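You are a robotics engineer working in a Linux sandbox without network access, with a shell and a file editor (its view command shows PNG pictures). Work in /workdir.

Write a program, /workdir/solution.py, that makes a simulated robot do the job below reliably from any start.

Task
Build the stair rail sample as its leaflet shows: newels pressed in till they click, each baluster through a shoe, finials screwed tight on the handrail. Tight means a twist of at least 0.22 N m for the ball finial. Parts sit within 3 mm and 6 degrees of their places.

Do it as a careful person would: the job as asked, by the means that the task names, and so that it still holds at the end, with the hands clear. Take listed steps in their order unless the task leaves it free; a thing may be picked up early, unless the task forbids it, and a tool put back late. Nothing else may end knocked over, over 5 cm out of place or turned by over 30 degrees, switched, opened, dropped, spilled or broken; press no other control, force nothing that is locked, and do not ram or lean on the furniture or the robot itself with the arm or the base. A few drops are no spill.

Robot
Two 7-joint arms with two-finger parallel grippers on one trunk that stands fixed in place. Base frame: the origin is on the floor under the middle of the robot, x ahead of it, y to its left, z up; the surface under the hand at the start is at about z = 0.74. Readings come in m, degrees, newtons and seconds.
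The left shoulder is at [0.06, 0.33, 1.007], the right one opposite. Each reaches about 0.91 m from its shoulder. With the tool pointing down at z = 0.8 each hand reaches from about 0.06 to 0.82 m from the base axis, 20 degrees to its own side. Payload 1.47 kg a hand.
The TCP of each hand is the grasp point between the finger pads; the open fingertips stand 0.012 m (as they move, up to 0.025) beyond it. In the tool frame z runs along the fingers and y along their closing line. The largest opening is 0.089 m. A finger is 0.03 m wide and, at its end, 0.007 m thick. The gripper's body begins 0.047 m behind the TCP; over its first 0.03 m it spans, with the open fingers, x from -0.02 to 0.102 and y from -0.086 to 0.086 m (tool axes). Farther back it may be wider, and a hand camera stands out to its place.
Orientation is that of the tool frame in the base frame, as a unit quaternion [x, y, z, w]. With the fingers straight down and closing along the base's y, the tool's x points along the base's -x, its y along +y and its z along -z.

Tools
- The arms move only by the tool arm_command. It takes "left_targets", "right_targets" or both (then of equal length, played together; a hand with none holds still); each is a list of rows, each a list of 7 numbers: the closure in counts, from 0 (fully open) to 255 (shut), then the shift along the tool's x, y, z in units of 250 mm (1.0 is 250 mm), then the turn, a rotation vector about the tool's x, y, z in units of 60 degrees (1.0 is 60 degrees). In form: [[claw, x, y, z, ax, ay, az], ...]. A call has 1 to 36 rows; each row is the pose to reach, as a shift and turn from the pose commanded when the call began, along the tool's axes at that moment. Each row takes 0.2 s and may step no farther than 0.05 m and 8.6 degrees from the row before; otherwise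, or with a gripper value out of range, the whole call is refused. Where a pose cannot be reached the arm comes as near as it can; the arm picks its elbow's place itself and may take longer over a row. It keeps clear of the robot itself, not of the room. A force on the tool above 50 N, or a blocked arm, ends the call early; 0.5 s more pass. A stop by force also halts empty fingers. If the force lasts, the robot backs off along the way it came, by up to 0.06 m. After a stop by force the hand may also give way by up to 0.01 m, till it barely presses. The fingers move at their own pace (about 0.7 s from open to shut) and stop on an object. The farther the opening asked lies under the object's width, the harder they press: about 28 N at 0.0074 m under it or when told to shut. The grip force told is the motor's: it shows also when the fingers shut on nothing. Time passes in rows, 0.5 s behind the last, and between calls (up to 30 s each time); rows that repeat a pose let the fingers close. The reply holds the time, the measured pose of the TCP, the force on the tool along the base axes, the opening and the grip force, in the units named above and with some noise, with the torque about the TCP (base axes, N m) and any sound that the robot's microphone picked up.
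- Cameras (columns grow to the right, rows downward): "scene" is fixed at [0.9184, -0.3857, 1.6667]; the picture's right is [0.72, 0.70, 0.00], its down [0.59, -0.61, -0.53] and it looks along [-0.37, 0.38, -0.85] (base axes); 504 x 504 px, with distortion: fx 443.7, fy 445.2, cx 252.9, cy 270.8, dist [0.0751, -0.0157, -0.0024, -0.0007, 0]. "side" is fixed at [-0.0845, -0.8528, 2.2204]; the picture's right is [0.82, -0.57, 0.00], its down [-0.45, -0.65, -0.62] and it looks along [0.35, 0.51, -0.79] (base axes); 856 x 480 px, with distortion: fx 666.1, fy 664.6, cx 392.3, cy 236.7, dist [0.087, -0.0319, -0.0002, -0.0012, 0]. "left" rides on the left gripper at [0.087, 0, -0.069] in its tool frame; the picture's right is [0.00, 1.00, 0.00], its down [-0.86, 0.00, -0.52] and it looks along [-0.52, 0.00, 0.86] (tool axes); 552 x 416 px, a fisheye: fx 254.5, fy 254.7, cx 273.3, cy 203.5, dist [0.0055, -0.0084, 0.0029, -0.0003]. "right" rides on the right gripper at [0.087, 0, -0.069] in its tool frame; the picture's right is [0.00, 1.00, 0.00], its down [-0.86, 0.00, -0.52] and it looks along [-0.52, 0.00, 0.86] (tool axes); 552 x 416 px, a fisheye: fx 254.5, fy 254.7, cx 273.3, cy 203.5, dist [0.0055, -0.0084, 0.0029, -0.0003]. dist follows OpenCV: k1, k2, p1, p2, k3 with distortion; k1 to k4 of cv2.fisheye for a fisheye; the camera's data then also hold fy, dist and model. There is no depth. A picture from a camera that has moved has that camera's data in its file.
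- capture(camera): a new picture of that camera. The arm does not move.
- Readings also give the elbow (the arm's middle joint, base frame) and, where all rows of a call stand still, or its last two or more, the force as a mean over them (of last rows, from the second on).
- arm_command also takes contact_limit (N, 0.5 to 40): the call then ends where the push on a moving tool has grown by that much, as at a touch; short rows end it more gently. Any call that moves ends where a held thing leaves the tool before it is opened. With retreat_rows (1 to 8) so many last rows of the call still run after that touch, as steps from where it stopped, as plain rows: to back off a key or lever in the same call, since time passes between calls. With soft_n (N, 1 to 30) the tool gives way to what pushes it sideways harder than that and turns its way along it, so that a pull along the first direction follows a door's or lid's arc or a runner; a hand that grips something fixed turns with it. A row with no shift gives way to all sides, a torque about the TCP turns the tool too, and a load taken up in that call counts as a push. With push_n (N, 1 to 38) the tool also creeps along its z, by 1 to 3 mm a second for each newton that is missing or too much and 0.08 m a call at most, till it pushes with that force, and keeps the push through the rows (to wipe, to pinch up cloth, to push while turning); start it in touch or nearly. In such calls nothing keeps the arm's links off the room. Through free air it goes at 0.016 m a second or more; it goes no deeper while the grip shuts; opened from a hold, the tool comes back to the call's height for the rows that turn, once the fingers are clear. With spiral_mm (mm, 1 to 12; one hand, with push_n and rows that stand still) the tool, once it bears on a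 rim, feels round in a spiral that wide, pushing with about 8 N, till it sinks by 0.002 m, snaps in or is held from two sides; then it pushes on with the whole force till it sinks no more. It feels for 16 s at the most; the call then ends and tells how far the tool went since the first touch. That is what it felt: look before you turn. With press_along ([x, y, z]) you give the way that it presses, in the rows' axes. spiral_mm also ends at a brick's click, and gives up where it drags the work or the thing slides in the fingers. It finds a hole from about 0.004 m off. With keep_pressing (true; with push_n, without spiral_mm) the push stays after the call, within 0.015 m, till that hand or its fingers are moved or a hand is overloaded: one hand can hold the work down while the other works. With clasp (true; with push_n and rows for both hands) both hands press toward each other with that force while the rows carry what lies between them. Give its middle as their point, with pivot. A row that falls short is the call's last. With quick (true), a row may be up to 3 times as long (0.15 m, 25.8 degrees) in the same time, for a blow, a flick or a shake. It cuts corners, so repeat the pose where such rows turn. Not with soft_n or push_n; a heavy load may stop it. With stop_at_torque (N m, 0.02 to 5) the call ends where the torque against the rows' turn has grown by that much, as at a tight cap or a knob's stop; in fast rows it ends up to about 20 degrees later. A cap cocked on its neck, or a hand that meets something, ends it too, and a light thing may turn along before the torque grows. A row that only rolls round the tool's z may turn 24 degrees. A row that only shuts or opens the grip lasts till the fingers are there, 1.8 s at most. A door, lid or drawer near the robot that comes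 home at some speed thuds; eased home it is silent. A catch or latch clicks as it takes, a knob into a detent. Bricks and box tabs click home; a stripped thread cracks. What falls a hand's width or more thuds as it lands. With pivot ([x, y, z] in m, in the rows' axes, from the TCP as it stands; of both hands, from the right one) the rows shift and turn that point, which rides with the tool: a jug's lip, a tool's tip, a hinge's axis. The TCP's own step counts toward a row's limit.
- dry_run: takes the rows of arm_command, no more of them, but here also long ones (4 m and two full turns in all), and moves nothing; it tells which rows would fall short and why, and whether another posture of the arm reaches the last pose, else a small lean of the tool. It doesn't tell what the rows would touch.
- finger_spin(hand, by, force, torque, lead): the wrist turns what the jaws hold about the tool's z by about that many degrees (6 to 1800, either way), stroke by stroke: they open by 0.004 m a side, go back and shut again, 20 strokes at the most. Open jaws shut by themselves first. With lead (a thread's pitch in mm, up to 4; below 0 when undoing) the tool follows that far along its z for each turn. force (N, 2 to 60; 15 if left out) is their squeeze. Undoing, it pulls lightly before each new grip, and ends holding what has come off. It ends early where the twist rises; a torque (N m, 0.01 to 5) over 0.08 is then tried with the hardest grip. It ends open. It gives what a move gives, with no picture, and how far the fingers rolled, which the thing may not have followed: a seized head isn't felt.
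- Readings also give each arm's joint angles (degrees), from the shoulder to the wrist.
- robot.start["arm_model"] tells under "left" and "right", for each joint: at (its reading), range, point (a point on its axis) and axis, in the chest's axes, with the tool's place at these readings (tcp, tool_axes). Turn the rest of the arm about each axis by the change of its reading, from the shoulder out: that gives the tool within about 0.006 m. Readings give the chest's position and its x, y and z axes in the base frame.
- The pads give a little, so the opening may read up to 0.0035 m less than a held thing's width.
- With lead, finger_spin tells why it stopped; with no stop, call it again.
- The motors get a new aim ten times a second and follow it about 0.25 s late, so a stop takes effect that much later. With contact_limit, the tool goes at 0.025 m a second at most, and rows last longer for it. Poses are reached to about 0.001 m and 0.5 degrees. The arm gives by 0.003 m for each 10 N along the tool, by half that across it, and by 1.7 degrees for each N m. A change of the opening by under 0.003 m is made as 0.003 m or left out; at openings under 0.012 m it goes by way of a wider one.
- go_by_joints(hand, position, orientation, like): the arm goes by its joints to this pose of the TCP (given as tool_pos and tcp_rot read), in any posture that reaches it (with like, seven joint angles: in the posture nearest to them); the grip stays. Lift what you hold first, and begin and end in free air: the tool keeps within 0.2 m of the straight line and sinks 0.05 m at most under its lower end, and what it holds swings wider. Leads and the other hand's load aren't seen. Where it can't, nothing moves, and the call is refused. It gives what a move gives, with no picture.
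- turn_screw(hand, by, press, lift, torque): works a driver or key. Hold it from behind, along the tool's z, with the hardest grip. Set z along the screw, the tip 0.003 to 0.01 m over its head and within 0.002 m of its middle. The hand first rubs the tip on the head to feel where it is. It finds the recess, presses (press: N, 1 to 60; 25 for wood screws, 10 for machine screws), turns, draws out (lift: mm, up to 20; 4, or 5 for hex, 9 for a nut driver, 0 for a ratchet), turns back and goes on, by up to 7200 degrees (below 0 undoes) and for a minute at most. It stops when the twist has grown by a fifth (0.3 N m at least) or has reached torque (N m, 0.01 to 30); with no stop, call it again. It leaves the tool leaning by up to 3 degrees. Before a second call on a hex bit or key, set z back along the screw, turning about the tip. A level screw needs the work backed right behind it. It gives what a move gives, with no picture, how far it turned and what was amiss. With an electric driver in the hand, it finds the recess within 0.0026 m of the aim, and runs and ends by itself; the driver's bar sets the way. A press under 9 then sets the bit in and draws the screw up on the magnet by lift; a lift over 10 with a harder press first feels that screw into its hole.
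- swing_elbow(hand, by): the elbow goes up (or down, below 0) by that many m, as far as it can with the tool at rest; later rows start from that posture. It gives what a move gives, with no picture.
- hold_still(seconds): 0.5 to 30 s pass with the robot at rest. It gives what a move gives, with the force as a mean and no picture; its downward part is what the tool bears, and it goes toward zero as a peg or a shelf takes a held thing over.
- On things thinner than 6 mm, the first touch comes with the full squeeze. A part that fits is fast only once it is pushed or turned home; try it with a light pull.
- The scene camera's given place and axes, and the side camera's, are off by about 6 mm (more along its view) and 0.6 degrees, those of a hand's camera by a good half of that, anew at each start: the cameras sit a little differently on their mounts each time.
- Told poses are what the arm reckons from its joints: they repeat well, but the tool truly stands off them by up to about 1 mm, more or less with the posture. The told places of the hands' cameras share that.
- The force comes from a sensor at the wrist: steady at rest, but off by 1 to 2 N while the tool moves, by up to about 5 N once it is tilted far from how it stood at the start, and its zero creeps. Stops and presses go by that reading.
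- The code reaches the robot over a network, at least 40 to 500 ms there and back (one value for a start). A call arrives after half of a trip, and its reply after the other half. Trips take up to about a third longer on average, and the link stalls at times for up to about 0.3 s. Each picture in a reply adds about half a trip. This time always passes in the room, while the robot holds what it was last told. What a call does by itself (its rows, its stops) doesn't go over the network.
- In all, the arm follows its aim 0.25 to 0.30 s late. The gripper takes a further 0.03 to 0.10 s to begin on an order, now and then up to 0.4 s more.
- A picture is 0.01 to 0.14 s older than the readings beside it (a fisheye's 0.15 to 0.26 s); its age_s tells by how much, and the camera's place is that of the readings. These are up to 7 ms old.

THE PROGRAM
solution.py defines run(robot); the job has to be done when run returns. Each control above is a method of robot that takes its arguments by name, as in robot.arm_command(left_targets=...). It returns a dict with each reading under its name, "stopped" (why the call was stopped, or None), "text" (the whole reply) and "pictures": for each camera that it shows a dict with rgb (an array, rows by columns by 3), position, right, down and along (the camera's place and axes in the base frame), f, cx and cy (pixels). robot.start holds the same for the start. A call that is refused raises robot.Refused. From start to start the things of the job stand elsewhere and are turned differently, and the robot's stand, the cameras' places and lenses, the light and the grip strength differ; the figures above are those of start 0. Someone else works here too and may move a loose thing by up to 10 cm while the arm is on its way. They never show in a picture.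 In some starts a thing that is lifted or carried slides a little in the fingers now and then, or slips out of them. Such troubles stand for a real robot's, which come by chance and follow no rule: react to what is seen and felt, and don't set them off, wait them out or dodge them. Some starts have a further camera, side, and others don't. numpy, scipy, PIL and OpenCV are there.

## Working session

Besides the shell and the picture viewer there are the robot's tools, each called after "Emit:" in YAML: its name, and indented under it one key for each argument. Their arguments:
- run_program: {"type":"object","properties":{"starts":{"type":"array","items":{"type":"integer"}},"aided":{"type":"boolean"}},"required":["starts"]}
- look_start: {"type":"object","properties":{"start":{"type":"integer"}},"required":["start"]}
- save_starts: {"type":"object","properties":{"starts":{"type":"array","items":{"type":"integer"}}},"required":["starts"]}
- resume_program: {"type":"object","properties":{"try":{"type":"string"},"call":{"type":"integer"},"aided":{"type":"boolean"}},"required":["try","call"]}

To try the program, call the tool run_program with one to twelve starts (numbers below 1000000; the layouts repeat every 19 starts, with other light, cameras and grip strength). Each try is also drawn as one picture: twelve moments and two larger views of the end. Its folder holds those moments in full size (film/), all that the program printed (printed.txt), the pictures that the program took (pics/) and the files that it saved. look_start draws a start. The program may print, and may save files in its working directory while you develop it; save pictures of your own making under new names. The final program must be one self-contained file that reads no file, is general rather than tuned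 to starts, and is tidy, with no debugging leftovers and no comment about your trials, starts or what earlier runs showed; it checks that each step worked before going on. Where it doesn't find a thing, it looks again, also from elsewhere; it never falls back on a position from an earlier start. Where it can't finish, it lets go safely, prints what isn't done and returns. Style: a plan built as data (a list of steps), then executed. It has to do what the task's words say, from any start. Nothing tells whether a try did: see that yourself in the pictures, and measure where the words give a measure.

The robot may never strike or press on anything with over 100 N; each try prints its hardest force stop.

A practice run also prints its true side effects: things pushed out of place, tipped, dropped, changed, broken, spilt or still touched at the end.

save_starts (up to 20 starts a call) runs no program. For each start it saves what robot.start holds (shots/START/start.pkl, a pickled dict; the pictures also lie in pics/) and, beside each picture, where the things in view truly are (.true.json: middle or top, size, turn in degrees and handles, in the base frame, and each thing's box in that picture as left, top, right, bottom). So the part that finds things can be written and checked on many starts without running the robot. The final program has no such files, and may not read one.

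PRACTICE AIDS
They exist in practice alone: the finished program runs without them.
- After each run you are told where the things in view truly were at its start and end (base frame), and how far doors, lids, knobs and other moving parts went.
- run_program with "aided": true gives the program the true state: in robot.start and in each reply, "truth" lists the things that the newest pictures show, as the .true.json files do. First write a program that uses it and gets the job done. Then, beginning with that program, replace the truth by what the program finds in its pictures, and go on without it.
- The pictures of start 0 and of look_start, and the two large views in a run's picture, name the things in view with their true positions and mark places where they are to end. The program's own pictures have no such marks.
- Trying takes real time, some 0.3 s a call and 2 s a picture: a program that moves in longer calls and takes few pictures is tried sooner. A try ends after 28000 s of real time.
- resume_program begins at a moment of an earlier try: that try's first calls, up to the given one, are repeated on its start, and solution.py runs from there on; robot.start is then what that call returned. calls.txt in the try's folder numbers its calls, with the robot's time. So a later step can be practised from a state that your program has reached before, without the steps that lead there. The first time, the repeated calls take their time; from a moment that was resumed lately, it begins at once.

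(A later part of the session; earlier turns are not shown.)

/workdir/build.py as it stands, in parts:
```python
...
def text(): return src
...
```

View /workdir/v/e117.png

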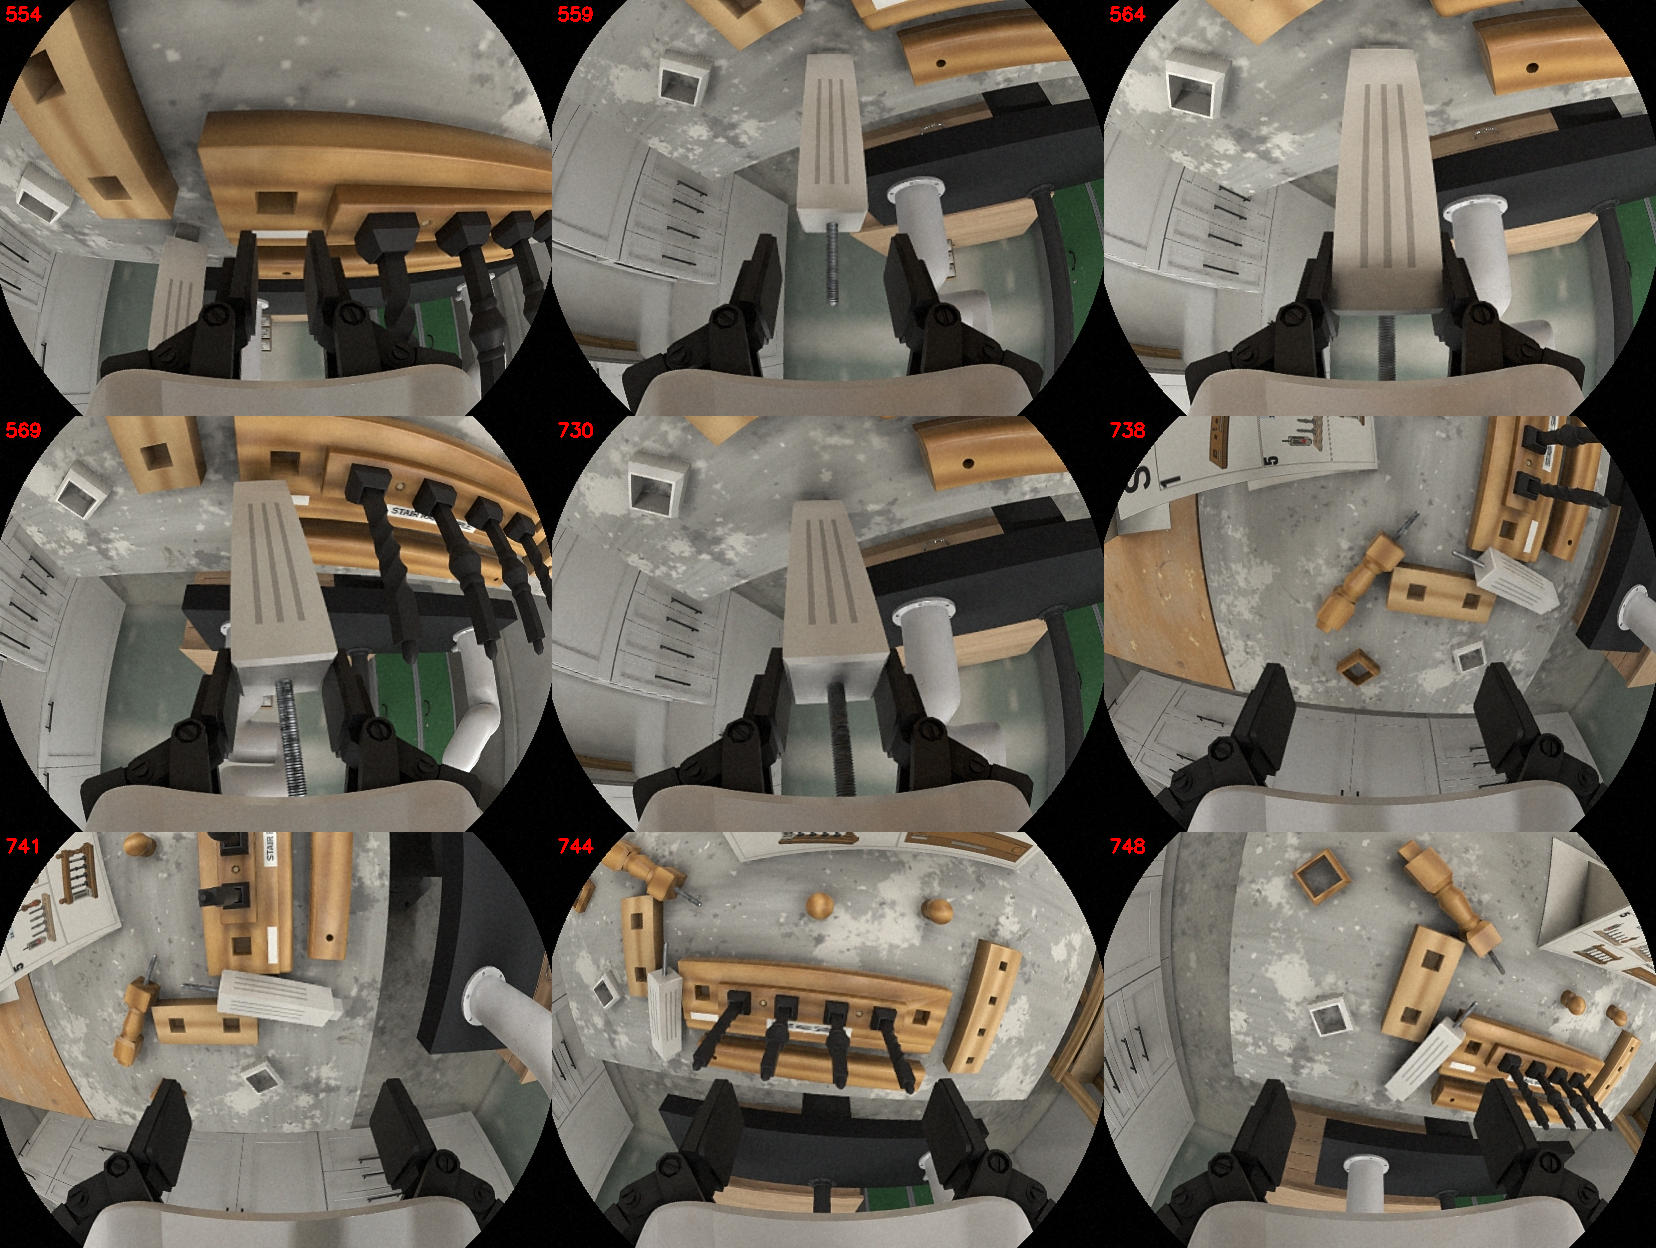

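```bash
cd /workdir; ls; cmp solution.py bak/solution_0930.py && echo same; wc -l solution.py; ls runs | tail -15; ls src; wc -l src/*
```

```text
bak
build.py
dev
log.txt
mont.py
pics
runs
shots
solution.py
src
start0
sv
tr.py
up.py
v
same
2167 solution.py
022_start109
022_start98
022_start99
023_start110
023_start111
023_start112
023_start113
023_start114
023_start115
023_start116
023_start117
023_start118
023_start119
023_start120
023_start121
00_head.py
10_shapes.py
20_view.py
30_fit.py
35_find.py
40_chain.py
45_arm.py
50_plan.py
60_hand.py
65_layout.py
70_work.py
   127 src/00_head.py
   225 src/10_shapes.py
   158 src/20_view.py
   179 src/30_fit.py
   221 src/35_find.py
    92 src/40_chain.py
   104 src/45_arm.py
   231 src/50_plan.py
   147 src/60_hand.py
   205 src/65_layout.py
   478 src/70_work.py
  2167 total
```

```bash
cd /workdir; ls runs/023_start110 runs/023_start110/film; python3 - <<'E'
from PIL import Image
import glob
ims=[]
for s in range(110,122):
    f=sorted(glob.glob(f'runs/023_start{s}/film/*.png'))[-1]
    im=Image.open(f).convert('RGB'); print(s,f,im.size); ims.append(im)
E
```

```text
runs/023_start110:
calls.txt
film
film.png
pics
printed.txt
solution.py

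runs/023_start110/film:
00_0s.png
01_39s.png
02_96s.png
03_152s.png
04_220s.png
05_342s.png
06_481s.png
07_663s.png
08_874s.png
09_1077s.png
10_1296s.png
11_1500s.png
110 runs/023_start110/film/11_1500s.png (640, 400)
111 runs/023_start111/film/11_1258s.png (640, 400)
112 runs/023_start112/film/11_1525s.png (640, 400)
113 runs/023_start113/film/11_1493s.png (640, 400)
114 runs/023_start114/film/11_1514s.png (640, 400)
115 runs/023_start115/film/11_1381s.png (640, 400)
116 runs/023_start116/film/11_1360s.png (640, 400)
117 runs/023_start117/film/11_1860s.png (640, 400)
118 runs/023_start118/film/11_1296s.png (640, 400)
119 runs/023_start119/film/11_1182s.png (640, 400)
120 runs/023_start120/film/11_1177s.png (640, 400)
121 runs/023_start121/film/11_1281s.png (640, 400)
```

```bash
cd /workdir; cat src/00_head.py src/70_work.py
```

```text
"""Builds the stair rail sample with two arms and the cameras on their hands.

The hands survey the table, calibrate their cameras on it and fit edge models to the parts. The plan
is a list of steps; each step looks again, moves one part along a checked path and verifies the result.
Lengths are in metres (part drawings in millimetres), angles in degrees, poses are 4 x 4 matrices.
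"""
import itertools
from collections import Counter, defaultdict, namedtuple

import cv2
import numpy as np
from scipy.optimize import least_squares
from scipy.sparse.csgraph import dijkstra
from scipy.spatial.transform import Rotation

MM = 0.001
TABLE = 0.74
HANDS = ("left", "right")


# ---------------------------------------------------------------- geometry

def unit(v):
    v = np.asarray(v, float)
    return v / (np.linalg.norm(v, axis=-1, keepdims=True) + 1e-12)


def frame(axes=np.eye(3), origin=(0, 0, 0)):
    pose = np.eye(4)
    pose[:3, :3], pose[:3, 3] = axes, origin
    return pose


def shift(x=0.0, y=0.0, z=0.0):
    return frame(origin=(x, y, z))


def turn(axis, degrees):
    return frame(Rotation.from_euler(axis, degrees, degrees=True).as_matrix())


def inverse(pose):
    return frame(pose[:3, :3].T, -pose[:3, :3].T @ pose[:3, 3])


def carry(pose, points):
    return np.asarray(points) @ pose[:3, :3].T + pose[:3, 3]


def squared(axes):
    """The rotation matrix nearest to a rounded one."""
    u, _, vt = np.linalg.svd(np.asarray(axes, float))
    return u @ vt


def nudged(pose, twist, pivot):
    """The pose after a shift twist[:3] and a turn twist[3:] (radians) about the pivot."""
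    axes = Rotation.from_rotvec(twist[3:]).as_matrix()
    return frame(axes, pivot + twist[:3] - axes @ pivot) @ pose


def angle_between(a, b):
    """Degrees of turn from one pose to another."""
    cosine = (np.sum(a[:3, :3] * b[:3, :3]) - 1) / 2
    return float(np.degrees(np.arccos(np.clip(cosine, -1, 1))))


def distance(a, b):
    return float(np.linalg.norm(a[:3, 3] - b[:3, 3]))


def yaw_of(tool):
    """The turn of a tool's closing line about the vertical, as tool_pose takes it."""
    return float(np.degrees(np.arctan2(-tool[0, 1], tool[1, 1])))


def tool_pose(position, yaw, tilt=0.0):
    """A tool that points down, turned by yaw and leaning by tilt (above 0: camera on top)."""
    return shift(*position) @ turn("z", yaw) @ turn("y", 180 + tilt)


def box_table(rows):
    """Boxes given in millimetres as (x0, x1, y0, y1, z0, z1), as (poses, half sizes)."""
    spans = np.array(rows, float).reshape(-1, 3, 2) * MM
    return np.array([shift(*middle) for middle in spans.mean(2)]), np.abs(np.diff(spans)[..., 0]) / 2


def placed(pose, boxes):
    return pose @ boxes[0], boxes[1]


def joined(tables):
    return tuple(np.concatenate(column) for column in zip(*tables))


def within(points, room):
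    """The points in the frame of each box of the room, as (axis, point, box)."""
    axes = room[0][:, :3, :3].transpose(2, 1, 0)
    return points @ axes - np.sum(axes * room[0][:, :3, 3].T, 1, keepdims=True)


def point_gaps(points, room):
    """The distance from each point to each box of the room."""
    return np.sqrt(np.sum(np.maximum(np.abs(within(points, room)) - room[1].T[:, None], 0) ** 2, 0))


def gaps(poses, halves, room, far=0.04):
    """For boxes poses[..., k] with half sizes halves[k]: the gap to the nearest box of the room, at most far."""
    shape, (room_poses, room_halves) = poses.shape[:-2], room
    halves = np.broadcast_to(halves, shape + (3,)).reshape(-1, 3)
    poses = poses.reshape(-1, 4, 4)
    result = np.full(len(poses), far)
    apart = within(poses[:, :3, 3], room)
    outside = np.sum(np.maximum(np.abs(apart) - room_halves.T[:, None], 0) ** 2, 0)
    mine, theirs = np.nonzero(outside < (np.linalg.norm(halves, axis=1)[:, None] + far) ** 2)
    t, a, b = apart[:, mine, theirs].T, room_halves[theirs], halves[mine]
    axes = room_poses[theirs, :3, :3].transpose(0, 2, 1) @ poses[mine, :3, :3]
    size = np.abs(axes)
    gap = np.maximum((np.abs(t) - a - np.einsum("nij,nj->ni", size, b)).max(1),
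                     (np.abs(np.einsum("ni,nij->nj", t, axes)) - b - np.einsum("ni,nij->nj", a, size)).max(1))
    i, j = [1, 2, 0], [2, 0, 1]
    across = np.abs(t[:, j, None] * axes[:, i] - t[:, i, None] * axes[:, j]) - a[:, i, None] * size[:, j] \
        - a[:, j, None] * size[:, i] - b[:, None, i] * size[:, :, j] - b[:, None, j] * size[:, :, i]
    length = np.sqrt(np.maximum(1 - axes ** 2, 1e-9))
    np.minimum.at(result, mine, np.maximum(gap, np.where(length > 0.05, across / length, -1).max((1, 2))))
    return result.reshape(shape)


# ---------------------------------------------------------------- the work

SURVEY = [(0.60, 0.36, 20), (0.66, 0.28, 90), (0.45, 0.30, 90), (0.58, 0.10, 180),
          (0.62, 0.42, 180), (0.66, 0.35, 270), (0.55, 0.12, 270), (0.45, 0.42, 270)]
# Steps across and along the fingers' closing line at which a part that catches is tried again.
PECKS = sorted(itertools.product(range(-4, 5), range(-2, 3)), key=lambda peck: peck[0] ** 2 + 2.5 * peck[1] ** 2)[1:31]
PECKS += [(way * steps, 0) for steps in range(5, 10) for way in (1, -1)]
# With a smaller share of its edges borne out in a close view, a thing counts as gone.
LEAST_SHARE = defaultdict(lambda: 0.18, {BASE: 0.35, SHOE_RAIL: 0.45, HANDRAIL: 0.45, SHOE: 0.25,
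                                         TWISTED: 0.1, KNUCKLE: 0.1})


def level_axes(tool):
    """Axes across the fingers' closing line, along it and upward."""
    across = unit(np.cross(tool[:3, 1], UP))
    return np.c_[across, np.cross(UP, across), UP]


class Workshop(Layout):
    """The two hands at work on the things on the table."""

    def __init__(self, robot):
        super().__init__([Hand(robot, name) for name in HANDS])
        self.mishaps = (Trouble, robot.Refused)
        for hand in self.hands:
            self.other(hand).neighbour = hand.boxes(hand.berth.joints)

    def other(self, hand):
        return self.hands[hand is self.hands[0]]

    # ------------------------------------------------------------ getting about

    def room_for(self, hand):
        return room_of(self.without(hand.held), self.other(hand).boxes(self.other(hand).joints))

    def stop_at(self, hand, tools, margin=0.012):
        """The first of the tool poses that is within reach and clear of things, with a posture for it, or None."""
        room = self.room_for(hand)
        for tool, joints, strain in zip(tools, *hand.chain.postures(np.array(tools))):
            if np.isfinite(strain) and hand.clearance(joints[None], hand.opening, room) > margin:
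                return Stop(tool, joints)
        return None

    def travel(self, hand, stop):
        hand.travel(stop, self.room_for(hand))

    def park(self, hand):
        if distance(hand.tool, hand.berth.tool) > 0.02:
            self.travel(hand, hand.berth)

    # ------------------------------------------------------------ looking

    def look_round(self, hand):
        """Views of the hand's half of the table, from other spots each time; the first ones calibrate its camera."""
        self.park(self.other(hand))
        views = []
        for x, y, yaw in SURVEY:
            aside = self.rng.uniform(-1, 1, 3) * (0.03, 0.05, 20) * (hand.colour is not None)
            x, y, yaw = np.array([x, y * hand.side, yaw * hand.side]) + aside
            tools = [tool_pose((x - back, y, z), yaw) for z in (1.04, 1.09) for back in (0, 0.04)]
            stop = self.stop_at(hand, tools, 0.02)
            if stop:
                self.travel(hand, stop)
                hand.open_to(WIDEST)
                views.append(hand.look())
        if hand.colour is None:
            hand.colour = np.median([view.table_colour() for view in views], 0)
            for view in views:
                view.balance(hand.colour)
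            hand.mount = calibrate(views)
        return views

    def look_at(self, hand, spots, yaw):
        """A view from above of each spot that the hand can get over; yaw is the turn of the tool it likes best."""
        stances = list(itertools.product((0.07, 0.12, 0.19, 0.26), (0, 25, -25), (0, 180, 90, 270)))
        views = []
        for spot in spots:
            stop = self.stop_at(hand, [tool_pose(spot, yaw + spin, tilt) @ shift(z=-height)
                                       for height, tilt, spin in stances])
            if stop:
                self.travel(hand, stop)
                views.append(hand.look())
        return views

    def look_aside(self, hand):
        """A view from a little beside where the hand is, or None; there a baluster's foot stands out from its shoe."""
        start = hand.aim
        for aside in (start @ shift(y=0.034), start @ shift(y=-0.034)):
            path = hand.chain.follow(hand.joints, line(start, aside))
            if path is not None and hand.clearance(path, hand.opening, self.room_for(hand), hand.load) > 0.008:
                hand.move(aside)
                view = hand.look()
                hand.move(start)
                return view
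        return None

    def look_everywhere(self):
        return [view for hand in self.hands for view in self.look_round(hand)]

    def search_for(self, lost=None):
        """Looks round, and seeks anew the lost part and whatever else is not clearly where it was."""
        views, doubtful = self.look_everywhere(), []
        for share, base in Search(views).candidates("base", BASE, [])[:1] if lost and lost.shape is BASE else []:
            if share > CONVINCING:
                lost.faint = distance(base.pose, lost.pose) < 0.004
                self.set_pose(lost, base.pose)
        for shoe in self.bare_shoes():
            pose, share, edges = self.refit(shoe, clearest(views, shoe.middle, 6), on_table(4, 8))
            has_moved = distance(pose, shoe.pose) > 0.0055 or angle_between(pose, shoe.pose) > 8
            if edges > 60 and (share < 0.25 or has_moved):
                shoe.pose, shoe.seat = pose, None
        for part in self.without(*self.named("base")):
            if part.seat is None or part is lost:
                pose, share, edges = self.refit(part, clearest(views, part.middle, 6), on_table(1.5, 1), search=False)
                if edges > 60 and (share < 0.5 or part is lost):
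                    doubtful.append((share + 0.15, part))
                elif part.seat is None:
                    part.pose = pose
        self.parts = self.without(*(part for _, part in doubtful))
        find_kit(views, self.parts, True, doubtful)
        for rail in self.loose_for(TOP[0], self.parts):
            rail.pose = right_side_up(rail.pose, views)

    def refit(self, part, views, free, pivot=None, search=True, sunk=0.0):
        """The part's pose as the views show it, the share of its edges that they bear out, and how many they show."""
        others = self.without(part)
        pose = fit(part.shape, shift(z=-sunk) @ part.pose, views, free, others, pivot, search)
        return pose, *support(part.shape, pose, views, others)

    def locate(self, part, views, free, search=True, check=True):
        """Corrects the pose of a part as far as the views show it; with check, it has to be there."""
        pose, share, edges = self.refit(part, views, free, search=search)
        if edges < 25:
            return
        if share >= LEAST_SHARE[part.shape] or not check:
            self.set_pose(part, pose)
        elif not part.faint:
            part.faint = True
            raise Lost(part)

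    def measure_grip(self, hand, view):
        """Notices whether the held part has slid in the fingers.

        Of two readings, unslid and slid, one is believed; returns the step that makes up for the other one.
        """
        part, is_bar = hand.held, hand.held.shape in (TWISTED, KNUCKLE)
        view = is_bar and self.look_aside(hand) or view
        part.pose, axes, pivot = view.tool @ hand.grip, view.tool[:3, :3], carry(view.tool, (0, 0, 0.01))
        close, share, _ = self.refit(part, [view], freedom((0.7, 0.3, 0.7), (0, 0.5, 0), axes), pivot, search=False)
        hangs_by_pin = is_bar and hand.has_slid
        free = freedom((4, 0.3, 4), (3, 3, 0) if hangs_by_pin else (0, 5, 0), axes)
        slid = [self.refit(part, [view], free, pivot, sunk=sunk) for sunk in ((0.025,) if hangs_by_pin else (0, 0.012))]
        far, better, _ = max(slid, key=lambda reading: reading[1] - 3 * distance(reading[0], close))
        close = part.pose if is_bar else close
        believed, other = (far, close) if better > share + 0.1 else (close, far)
        hand.grip = inverse(view.tool) @ believed
        part.pose = hand.tool @ hand.grip
        return (believed - other)[:2, 3]

    def measure_seat(self, place, seat, views):
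        """Where the part has to go: the seat, shifted as the parts that receive it stand off theirs."""
        self.locate(self.base, views, on_table(2.5, 0.7))
        pose = self.base.pose @ seat
        hosts = [part for part in self.parts if part.seat is not None and part.name.endswith(place.host)
                 and abs(part.place.x - place.x) <= place.span]
        for host in hosts:
            self.locate(host, views, on_table(1, np.degrees(MM / max(host.shape.boxes[1][0, 0], 0.03))), check=False)
        if hosts:
            nominal = np.array([self.seat_of(host.place)[:2, 3] for host in hosts])
            found = np.array([host.pose[:3, 3] for host in hosts])
            along = found[-1] - found[0] if len(hosts) > 1 else hosts[0].pose[:3, 0]
            yaw = (np.degrees(np.arctan2(*(along @ pose[:3, :3])[1::-1])) + 45) % 90 - 45
            pose = shift(*found.mean(0)[:2]) @ turn("z", yaw) @ shift(*-nominal.mean(0)) @ pose
        return pose

    def inspect(self, part, views):
        """Makes sure that a part that was just built in is there, and that a shoe, which nothing guides, sits true."""
        seat = part.pose
        self.locate(part, views, on_table(2.5, 5) if part.shape is SHOE else on_table(1, 1))
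        if part.shape is not SHOE:
            self.set_pose(part, seat)
        elif distance(part.pose, seat) > 0.0025 or angle_between(part.pose, seat) > 4:
            part.seat = None
            raise Trouble("the shoe stands off its hole")

    # ------------------------------------------------------------ taking and leaving

    def take(self, hand, part, visit):
        grasp = inverse(visit.pose) @ visit.tool
        hand.tried.append(visit.tool)
        hand.open_to(visit.opening)
        ends = [carry(part.pose, part.shape.middle + (x * MM, 0, 0)) for x in HANDLING[part.shape].ends]
        views = self.look_at(hand, ends, yaw_of(visit.tool))
        self.travel(hand, visit.outside)
        self.locate(part, views + [hand.look()], on_table(2.5, 2.5, 0.6, part.leaning))
        tool, unladen = part.pose @ grasp, hand.torque
        hand.way_out = [tool @ inverse(visit.tool) @ visit.outside.tool]
        hand.move(hand.way_out[0])
        if not hand.move(tool, 0.004, contact_limit=8):
            raise Lost(part)
        try:
            self.pinch(hand, part, visit)
        except Lost:
            hand.open_to(visit.opening)
            raise
        part.seat, part.leaning = None, False
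        hand.hold(part, visit._replace(pose=part.pose))
        hand.way_out = [visit.raised.tool @ inverse(visit.tool) @ tool]
        hand.back_out()
        if hand.has_slid:
            hand.move(tool, 0.004, contact_limit=4)
            self.let_go(hand, visit)
            raise Lost(part, "slid in the fingers")
        if part.shape is HANDRAIL and np.linalg.norm(hand.torque - unladen) > 0.16:
            raise Lost(part, "is not held at its middle")

    def pinch(self, hand, part, visit):
        """Shuts the fingers on the part, and sees that they have it and where it has come to lie."""
        hand.open_to(0)
        if not -0.004 < hand.opening - visit.width < (0.015 if visit.askew else 0.002):
            raise Lost(part)
        part.pose = part.pose @ turn("z", visit.askew)
        view, across = hand.look(), 5 if visit.askew else 0.7
        free = freedom((across, 1.5, 0.5 + part.leaning), (0, 2 * part.leaning, 2 * bool(visit.askew)),
                       level_axes(hand.tool))
        self.locate(part, [view], free, search=bool(visit.askew), check=not visit.askew)
        if part.shape is SHOE_RAIL and self.is_shifted(part, view):
            raise Lost(part)

    def is_shifted(self, rail, view):
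        """Whether a rail whose ends are out of sight fits the view better with its holes shifted lengthwise."""
        others, free = self.without(rail), freedom((5, 0, 0), (0, 0, 0), rail.pose[:3, :3])
        poses = [fit(rail.shape, rail.pose @ shift(x * MM), [view], free, others) for x in range(-96, 97, 12)]
        shifted = [pose for pose in poses if distance(pose, rail.pose) > 0.005]
        return max(support(rail.shape, pose, [view], others)[0] for pose in shifted) \
            > support(rail.shape, rail.pose, [view], others)[0] + 0.04

    def lower(self, hand, pose, hint):
        """Lowers the held part to the pose and tells whether it got there.

        Where the part catches, it feels for the way on: first by the hint, then in small steps all round.
        """
        handling, goal = HANDLING[hand.held.shape], pose @ inverse(hand.grip)
        hand.way_out = [shift(z=hand.aim[2, 3] - goal[2, 3]) @ goal]
        hand.move(hand.way_out[0], 0.005)
        pecks = handling.play * np.array(PECKS) @ level_axes(goal)[:2, :2].T
        spot, least = np.zeros(2), np.inf
        while True:
            hand.move(shift(*spot, -0.004) @ goal, 0.002, contact_limit=handling.touch)
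            left = hand.tool[2, 3] - goal[2, 3]
            if left < least - 0.003:
                first = hint if np.isinf(least) else np.zeros(2)
                least, spots = left, [first] * int(np.linalg.norm(first - spot) > 0.0008) + list(spot + pecks)
            if left < handling.home or not spots:
                return left < handling.home
            spot = spots.pop(0)
            hand.play([shift(z=0.0025) @ hand.aim, shift(*spot, left + 0.0025) @ goal])

    def let_go(self, hand, visit):
        hand.held, hand.way_out = None, [hand.aim @ inverse(visit.tool) @ visit.outside.tool]
        hand.open_to(visit.opening)
        hand.back_out()

    def put_down(self, hand, visit):
        part = hand.held
        self.travel(hand, visit.raised)
        self.lower(hand, visit.pose, self.measure_grip(hand, hand.look()))
        self.let_go(hand, visit)
        part.pose = righted(part.shape, visit.pose)

    def drag(self, part):
        """Draws a low part a little way into the open, the fingertips on its top, in its bore or astride its ball."""
        for step, tools, opening in self.ways_to_drag(part):
            for hand in sorted(self.hands, key=lambda hand: -hand.side * part.middle[1]):
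                self.park(self.other(hand))
                hand.open_to(opening)
                stop = self.stop_at(hand, tools, 0.008)
                if stop:
                    self.travel(hand, stop)
                    hand.way_out = [step @ stop.tool]
                    if hand.move(DIP @ hand.aim, 0.003, contact_limit=4):
                        hand.move(step @ hand.aim, 0.003, contact_limit=18)
                    else:
                        hand.move(step @ hand.aim, 0.003, push_n=16, press_along=(-hand.aim[2, :3]).tolist())
                    hand.aim = hand.tool
                    hand.back_out()
                    return

    def centre(self, hand, rest):
        """Gives way to the stud's sideways push on the held finial, which would flick it off as the fingers open."""
        for _ in range(4):
            hand.move(shift(*(hand.force - rest)[:2] / 3000, 0.001) @ hand.aim)
            hand.move(shift(z=-0.005) @ hand.aim, 0.001, contact_limit=4)
            if np.linalg.norm((hand.force - rest)[:2]) < 1:
                return

    def screw(self, hand, rest):
        """Spins the finial in the hand down its stud and tells whether it is tight; one that binds early is undone."""
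        self.centre(hand, rest)
        turned = 0
        for _ in range(8):
            reply = hand.robot.finger_spin(hand=hand.name, by=1800, torque=0.3, lead=1.25)
            hand.note(reply)
            turned += reply["fingers rolled"]
            if "torque" in str(hand.stopped):
                if turned > 1440:
                    return True
                hand.note(hand.robot.finger_spin(hand=hand.name, by=-turned - 180, lead=-1.25))
                turned = 0
        return False

    # ------------------------------------------------------------ the steps

    def survey(self, _):
        find_kit(self.look_everywhere(), self.parts)
        if len(self.parts) < KIT_SIZE:
            self.search_for()
        if not self.named("base"):
            raise Trouble("the base is not to be seen")
        self.mark_ground()

    def lay_ready(self, place, is_due=False):
        """Rearranges things till a part can be brought straight to the place; returns that move, or None."""
        for _ in range(8):
            move, is_direct = self.next_move(place)
            if is_direct:
                move.part.place = place
                return move
            if not move:
                break
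            self.park(self.other(move.arm))
            self.take(move.arm, move.part, move.take)
            self.put_down(move.arm, move.leave)
        for part in self.loose_for(place, self.parts)[:1]:
            if is_due or self.is_hemmed_in(part):
                self.drag(part)
                raise Lost(part, "cannot be brought to its place as it lay")
        return None

    def build_in(self, place):
        if self.built_at(place):
            return
        move = self.lay_ready(place, is_due=True)
        if not move:
            raise Trouble(f"no {place.name} is to be seen")
        part, hand, slide = move.part, move.arm, HANDLING[move.part.shape].slide
        seat = shift(z=-slide) @ inverse(self.base.pose) @ move.leave.pose
        self.park(self.other(hand))
        before = self.look_at(hand, [carry(self.base.pose, (x * MM, 0, z * MM)) for x, z in place.looks],
                              yaw_of(move.leave.tool))
        pose = self.measure_seat(place, seat, before) if before else None
        self.take(hand, part, move.take)
        self.travel(hand, move.leave.raised)
        view, rest = hand.look(), hand.force
        hint = self.measure_grip(hand, view)
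        pose = pose if before else self.measure_seat(place, seat, [view])
        if not self.lower(hand, shift(z=slide) @ pose, hint):
            raise Lost(part, "does not go in")
        is_fast = part.shape is not FINIAL or self.screw(hand, rest)
        strayed = np.linalg.norm((hand.tool - move.leave.tool)[:2, 3])
        self.let_go(hand, move.leave)
        part.seat, part.pose = inverse(self.base.pose) @ pose, pose
        if not is_fast:
            raise Stuck("the finial does not get tight")
        self.inspect(part, [hand.look()])
        if strayed > 0.008:
            raise Lost(part, "may have missed its place")

    def press(self, place):
        """Presses a newel, with the fingertips on both sides of its stud, harder and harder till it clicks."""
        newel = self.built_at(place)
        tools = newel.pose @ np.array([tool_pose((0, 0, 0.27), yaw) for yaw in range(0, 360, 45)])
        strain, hand, above = min(((strain, hand, Stop(tool, joints)) for hand in self.hands
                                   for tool, joints, strain in zip(tools, *hand.chain.postures(tools))),
                                  key=lambda item: item[0] + distance(item[1].tool, item[2].tool))
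        if np.isinf(strain):
            raise Stuck(f"the {newel.name} is out of reach")
        self.park(self.other(hand))
        hand.open_to(0.014)
        self.travel(hand, above)
        self.locate(newel, [hand.look()], on_table(1, 1), check=False)
        hand.way_out = [shift(*newel.pose[:3, 3] + (0, 0, 0.27) - above.tool[:3, 3]) @ above.tool]
        on_top = shift(z=finger_tip(0.014) - 0.09) @ hand.way_out[0]
        hand.move(hand.way_out[0])
        rest = hand.force
        if not hand.move(shift(z=0.008) @ on_top, 0.004, contact_limit=6):
            raise Trouble(f"the fingers do not get past the stud of the {newel.name}")
        hand.move(shift(z=-0.003) @ on_top, 0.002, contact_limit=5)
        for _ in range(10):
            push = hand.force - rest
            if "snap" in hand.text or push[2] > 46:
                break
            hand.move(shift(*push[:2] / 4000, -np.clip((48 - push[2]) / 3000, 0.002, 0.008)) @ hand.aim, 0.001)
        clicked = "snap" in hand.text
        hand.back_out()
        if not clicked:
            raise Trouble(f"the {newel.name} did not click")

    # ------------------------------------------------------------ the plan

    def clear_hands(self):
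        """Gets the hands out of tight places; what they hold goes back to where it came from."""
        for hand in self.hands:
            hand.back_out()
            if hand.held:
                self.put_down(hand, hand.origin)
            elif hand.clearance(hand.joints[None], hand.opening, self.room_for(hand)) < 0.004:
                hand.move(shift(z=0.04) @ hand.aim @ shift(z=-0.02), 0.005, contact_limit=6)

    def work_through(self, plan):
        """Carries out the steps in their order and returns those that are not done."""
        done, failures, trouble = [], Counter(), None
        while len(done) < len(plan):
            step = next(step for step in plan if step not in done)
            try:
                if trouble:
                    self.clear_hands()
                    self.search_for(getattr(trouble, "part", None))
                    done = [step for step in done
                            if step.action in ("survey", "lay_ready") or self.built_at(step.place)]
                    trouble = None
                else:
                    getattr(self, step.action)(step.place)
                    done.append(step)
            except self.mishaps as new:
                print(f"Trouble at {step}: {new}")
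                trouble = new
                failures[step] += 1
                if failures[step] > getattr(new, "retries", 2):
                    break
        return [step for step in plan if step not in done]

    def set_down_here(self, hand):
        """Lowers what the hand holds straight down till it bears on something, and lets go of it there."""
        drop = carry(hand.held.pose, hand.held.shape.corners)[:, 2].min() - TABLE
        hand.way_out = [hand.aim]
        hand.move(shift(z=-drop) @ hand.aim, 0.004, contact_limit=4)
        hand.held = None
        hand.open_to(hand.origin.opening)

    def stand_clear(self):
        """Empties and parks the hands; what cannot be taken back to where it came from is set down on the spot."""
        for attempt in range(4):
            try:
                for hand in self.hands:
                    if hand.held and attempt > 1:
                        self.set_down_here(hand)
                self.clear_hands()
                for hand in self.hands:
                    self.park(hand)
                return
            except self.mishaps as trouble:
                print(f"Trouble in clearing the hands: {trouble}")


class Step(namedtuple("Step", "action place")):
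    def __str__(self):
        where = f" {self.place.name} at {self.place.x} mm" if self.place else ""
        return self.action.replace("_", " ") + where


# The leaflet's order. Before the balusters wall the table off, the later parts are laid ready.
PLAN = [Step("survey", None),
        *[Step("build_in", place) for place in RAIL + SHOES],
        *[Step("lay_ready", place) for place in FINIALS + TOP + SKIRTS + NEWELS],
        *[Step("build_in", place) for place in BALUSTERS],
        *[Step(action, place) for place in NEWELS for action in ("build_in", "press")],
        *[Step("build_in", place) for place in SKIRTS + TOP + FINIALS]]


def run(robot):
    shop = Workshop(robot)
    try:
        undone = shop.work_through(PLAN)
    finally:
        shop.stand_clear()
    print("Not done: " + "; ".join(map(str, undone)) if undone else "The stair rail sample is built.")
```

```bash
cd /workdir; python3 - <<'E'
from PIL import Image, ImageDraw
import glob
W=Image.new('RGB',(640*3,400*4))
for i,s in enumerate(range(110,122)):
    f=sorted(glob.glob(f'runs/023_start{s}/film/*.png'))[-1]
    im=Image.open(f).convert('RGB'); ImageDraw.Draw(im).text((5,20),str(s),fill=(255,255,0))
    W.paste(im,((i%3)*640,(i//3)*400))
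W.save('v/end023.png')
E
for s in $(seq 110 121); do echo "== $s"; cat runs/023_start$s/printed.txt; done
```

```text
== 110
Trouble at build in handrail at 0 mm: the handrail slipped out of the fingers
Trouble at build in handrail at 0 mm: the handrail is not where it was
The stair rail sample is built.
== 111
The stair rail sample is built.
== 112
Trouble at build in oak skirt at 170 mm: the oak skirt slipped out of the fingers
Trouble at build in finial at -170 mm: the finial slipped out of the fingers
The stair rail sample is built.
== 113
Trouble at build in shoe at 102 mm: the shoe slipped out of the fingers
The stair rail sample is built.
== 114
Trouble at build in white newel at -170 mm: the white newel may have missed its place
The stair rail sample is built.
== 115
The stair rail sample is built.
== 116
Trouble at build in shoe at -34 mm: the shoe is not where it was
The stair rail sample is built.
== 117
Trouble at build in shoe rail at 0 mm: the shoe rail slipped out of the fingers
Trouble at build in shoe at -102 mm: the shoe slipped out of the fingers
Trouble at build in shoe at 34 mm: the shoe slipped out of the fingers
Trouble at build in white newel at -170 mm: the white newel does not go in
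Trouble at build in white newel at -170 mm: no white newel is to be seen
Trouble at build in white newel at -170 mm: no white newel is to be seen
Trouble at build in white newel at -170 mm: no white newel is to be seen
Trouble at build in white newel at -170 mm: no white newel is to be seen
Trouble at build in white newel at -170 mm: no white newel is to be seen
Not done: build in white newel at -170 mm; press white newel at -170 mm; build in oak newel at 170 mm; press oak newel at 170 mm; build in white skirt at -170 mm; build in oak skirt at 170 mm; build in handrail at 0 mm; build in finial at -170 mm; build in finial at 170 mm
== 118
Trouble at build in shoe at 102 mm: the shoe is not where it was
The stair rail sample is built.
== 119
The stair rail sample is built.
== 120
The stair rail sample is built.
== 121
The stair rail sample is built.
```

View /workdir/v/end023.png

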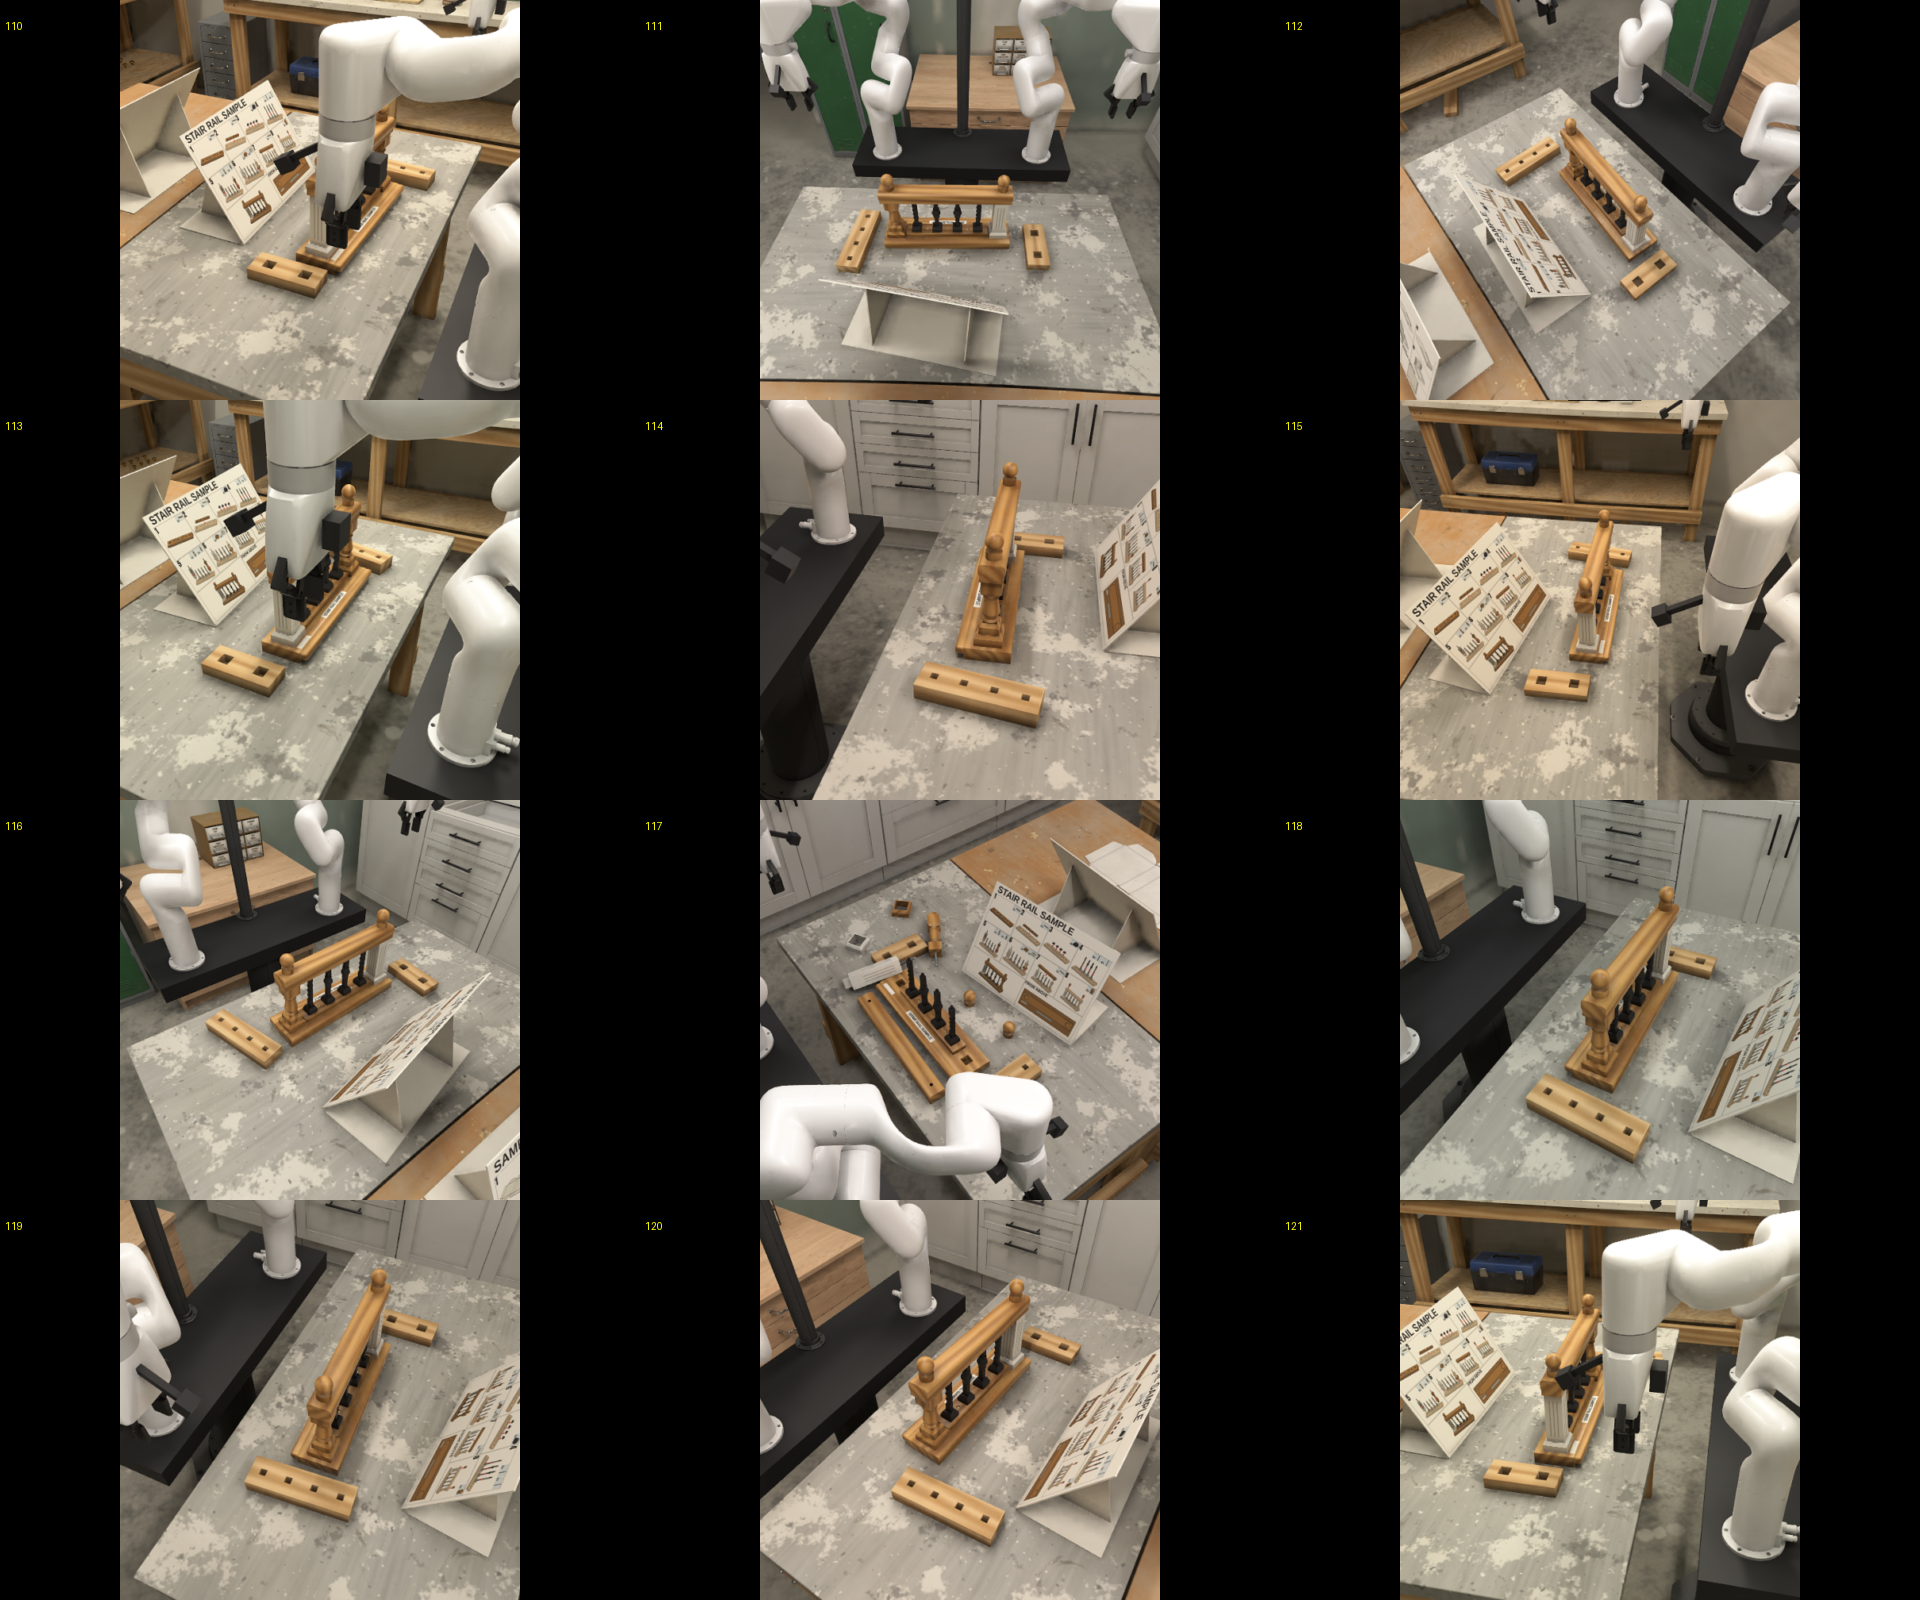

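```bash
cd /workdir; for s in 110 113; do ls runs/023_start$s/pics | grep png | tail -8; grep -c finger_spin runs/023_start$s/calls.txt; done; for s in $(seq 110 121); do echo $s $(grep -c finger_spin runs/023_start$s/calls.txt); done; tail -12 runs/023_start110/calls.txt | cut -c1-220; python3 - <<'E'
from PIL import Image, ImageDraw
import glob
W=Image.new('RGB',(552*4,416*4))
for r,s in enumerate((110,113)):
    fs=sorted(f for f in glob.glob(f'runs/023_start{s}/pics/*.png'))[-8:]
    for i,f in enumerate(fs):
        im=Image.open(f).convert('RGB'); ImageDraw.Draw(im).text((5,5),f'{s} '+f.split('/')[-1],fill=(255,255,0))
        W.paste(im,((i%4)*552,(r*2+i//4)*416))
W.save('v/end023b.png')
E
```

```text
691_left.png
696_left.png
701_left.png
715_left.png
720_right.png
725_right.png
730_right.png
745_right.png
6
580_left.png
585_left.png
590_left.png
604_left.png
609_right.png
614_right.png
620_right.png
635_right.png
6
110 6
111 6
112 6
113 6
114 6
115 6
116 6
117 0
118 6
119 6
120 6
121 6
676 1329.6 s arm_command
677 1331.1 s arm_command
678 1332.0 s arm_command
679 1333.8 s arm_command
680 1397.6 s finger_spin
681 1458.9 s finger_spin
682 1493.3 s finger_spin
683 1494.4 s arm_command
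684 1496.6 s arm_command
685 1497.7 s hold_still
686 1497.8 s capture
687 1500.4 s go_by_joints
```

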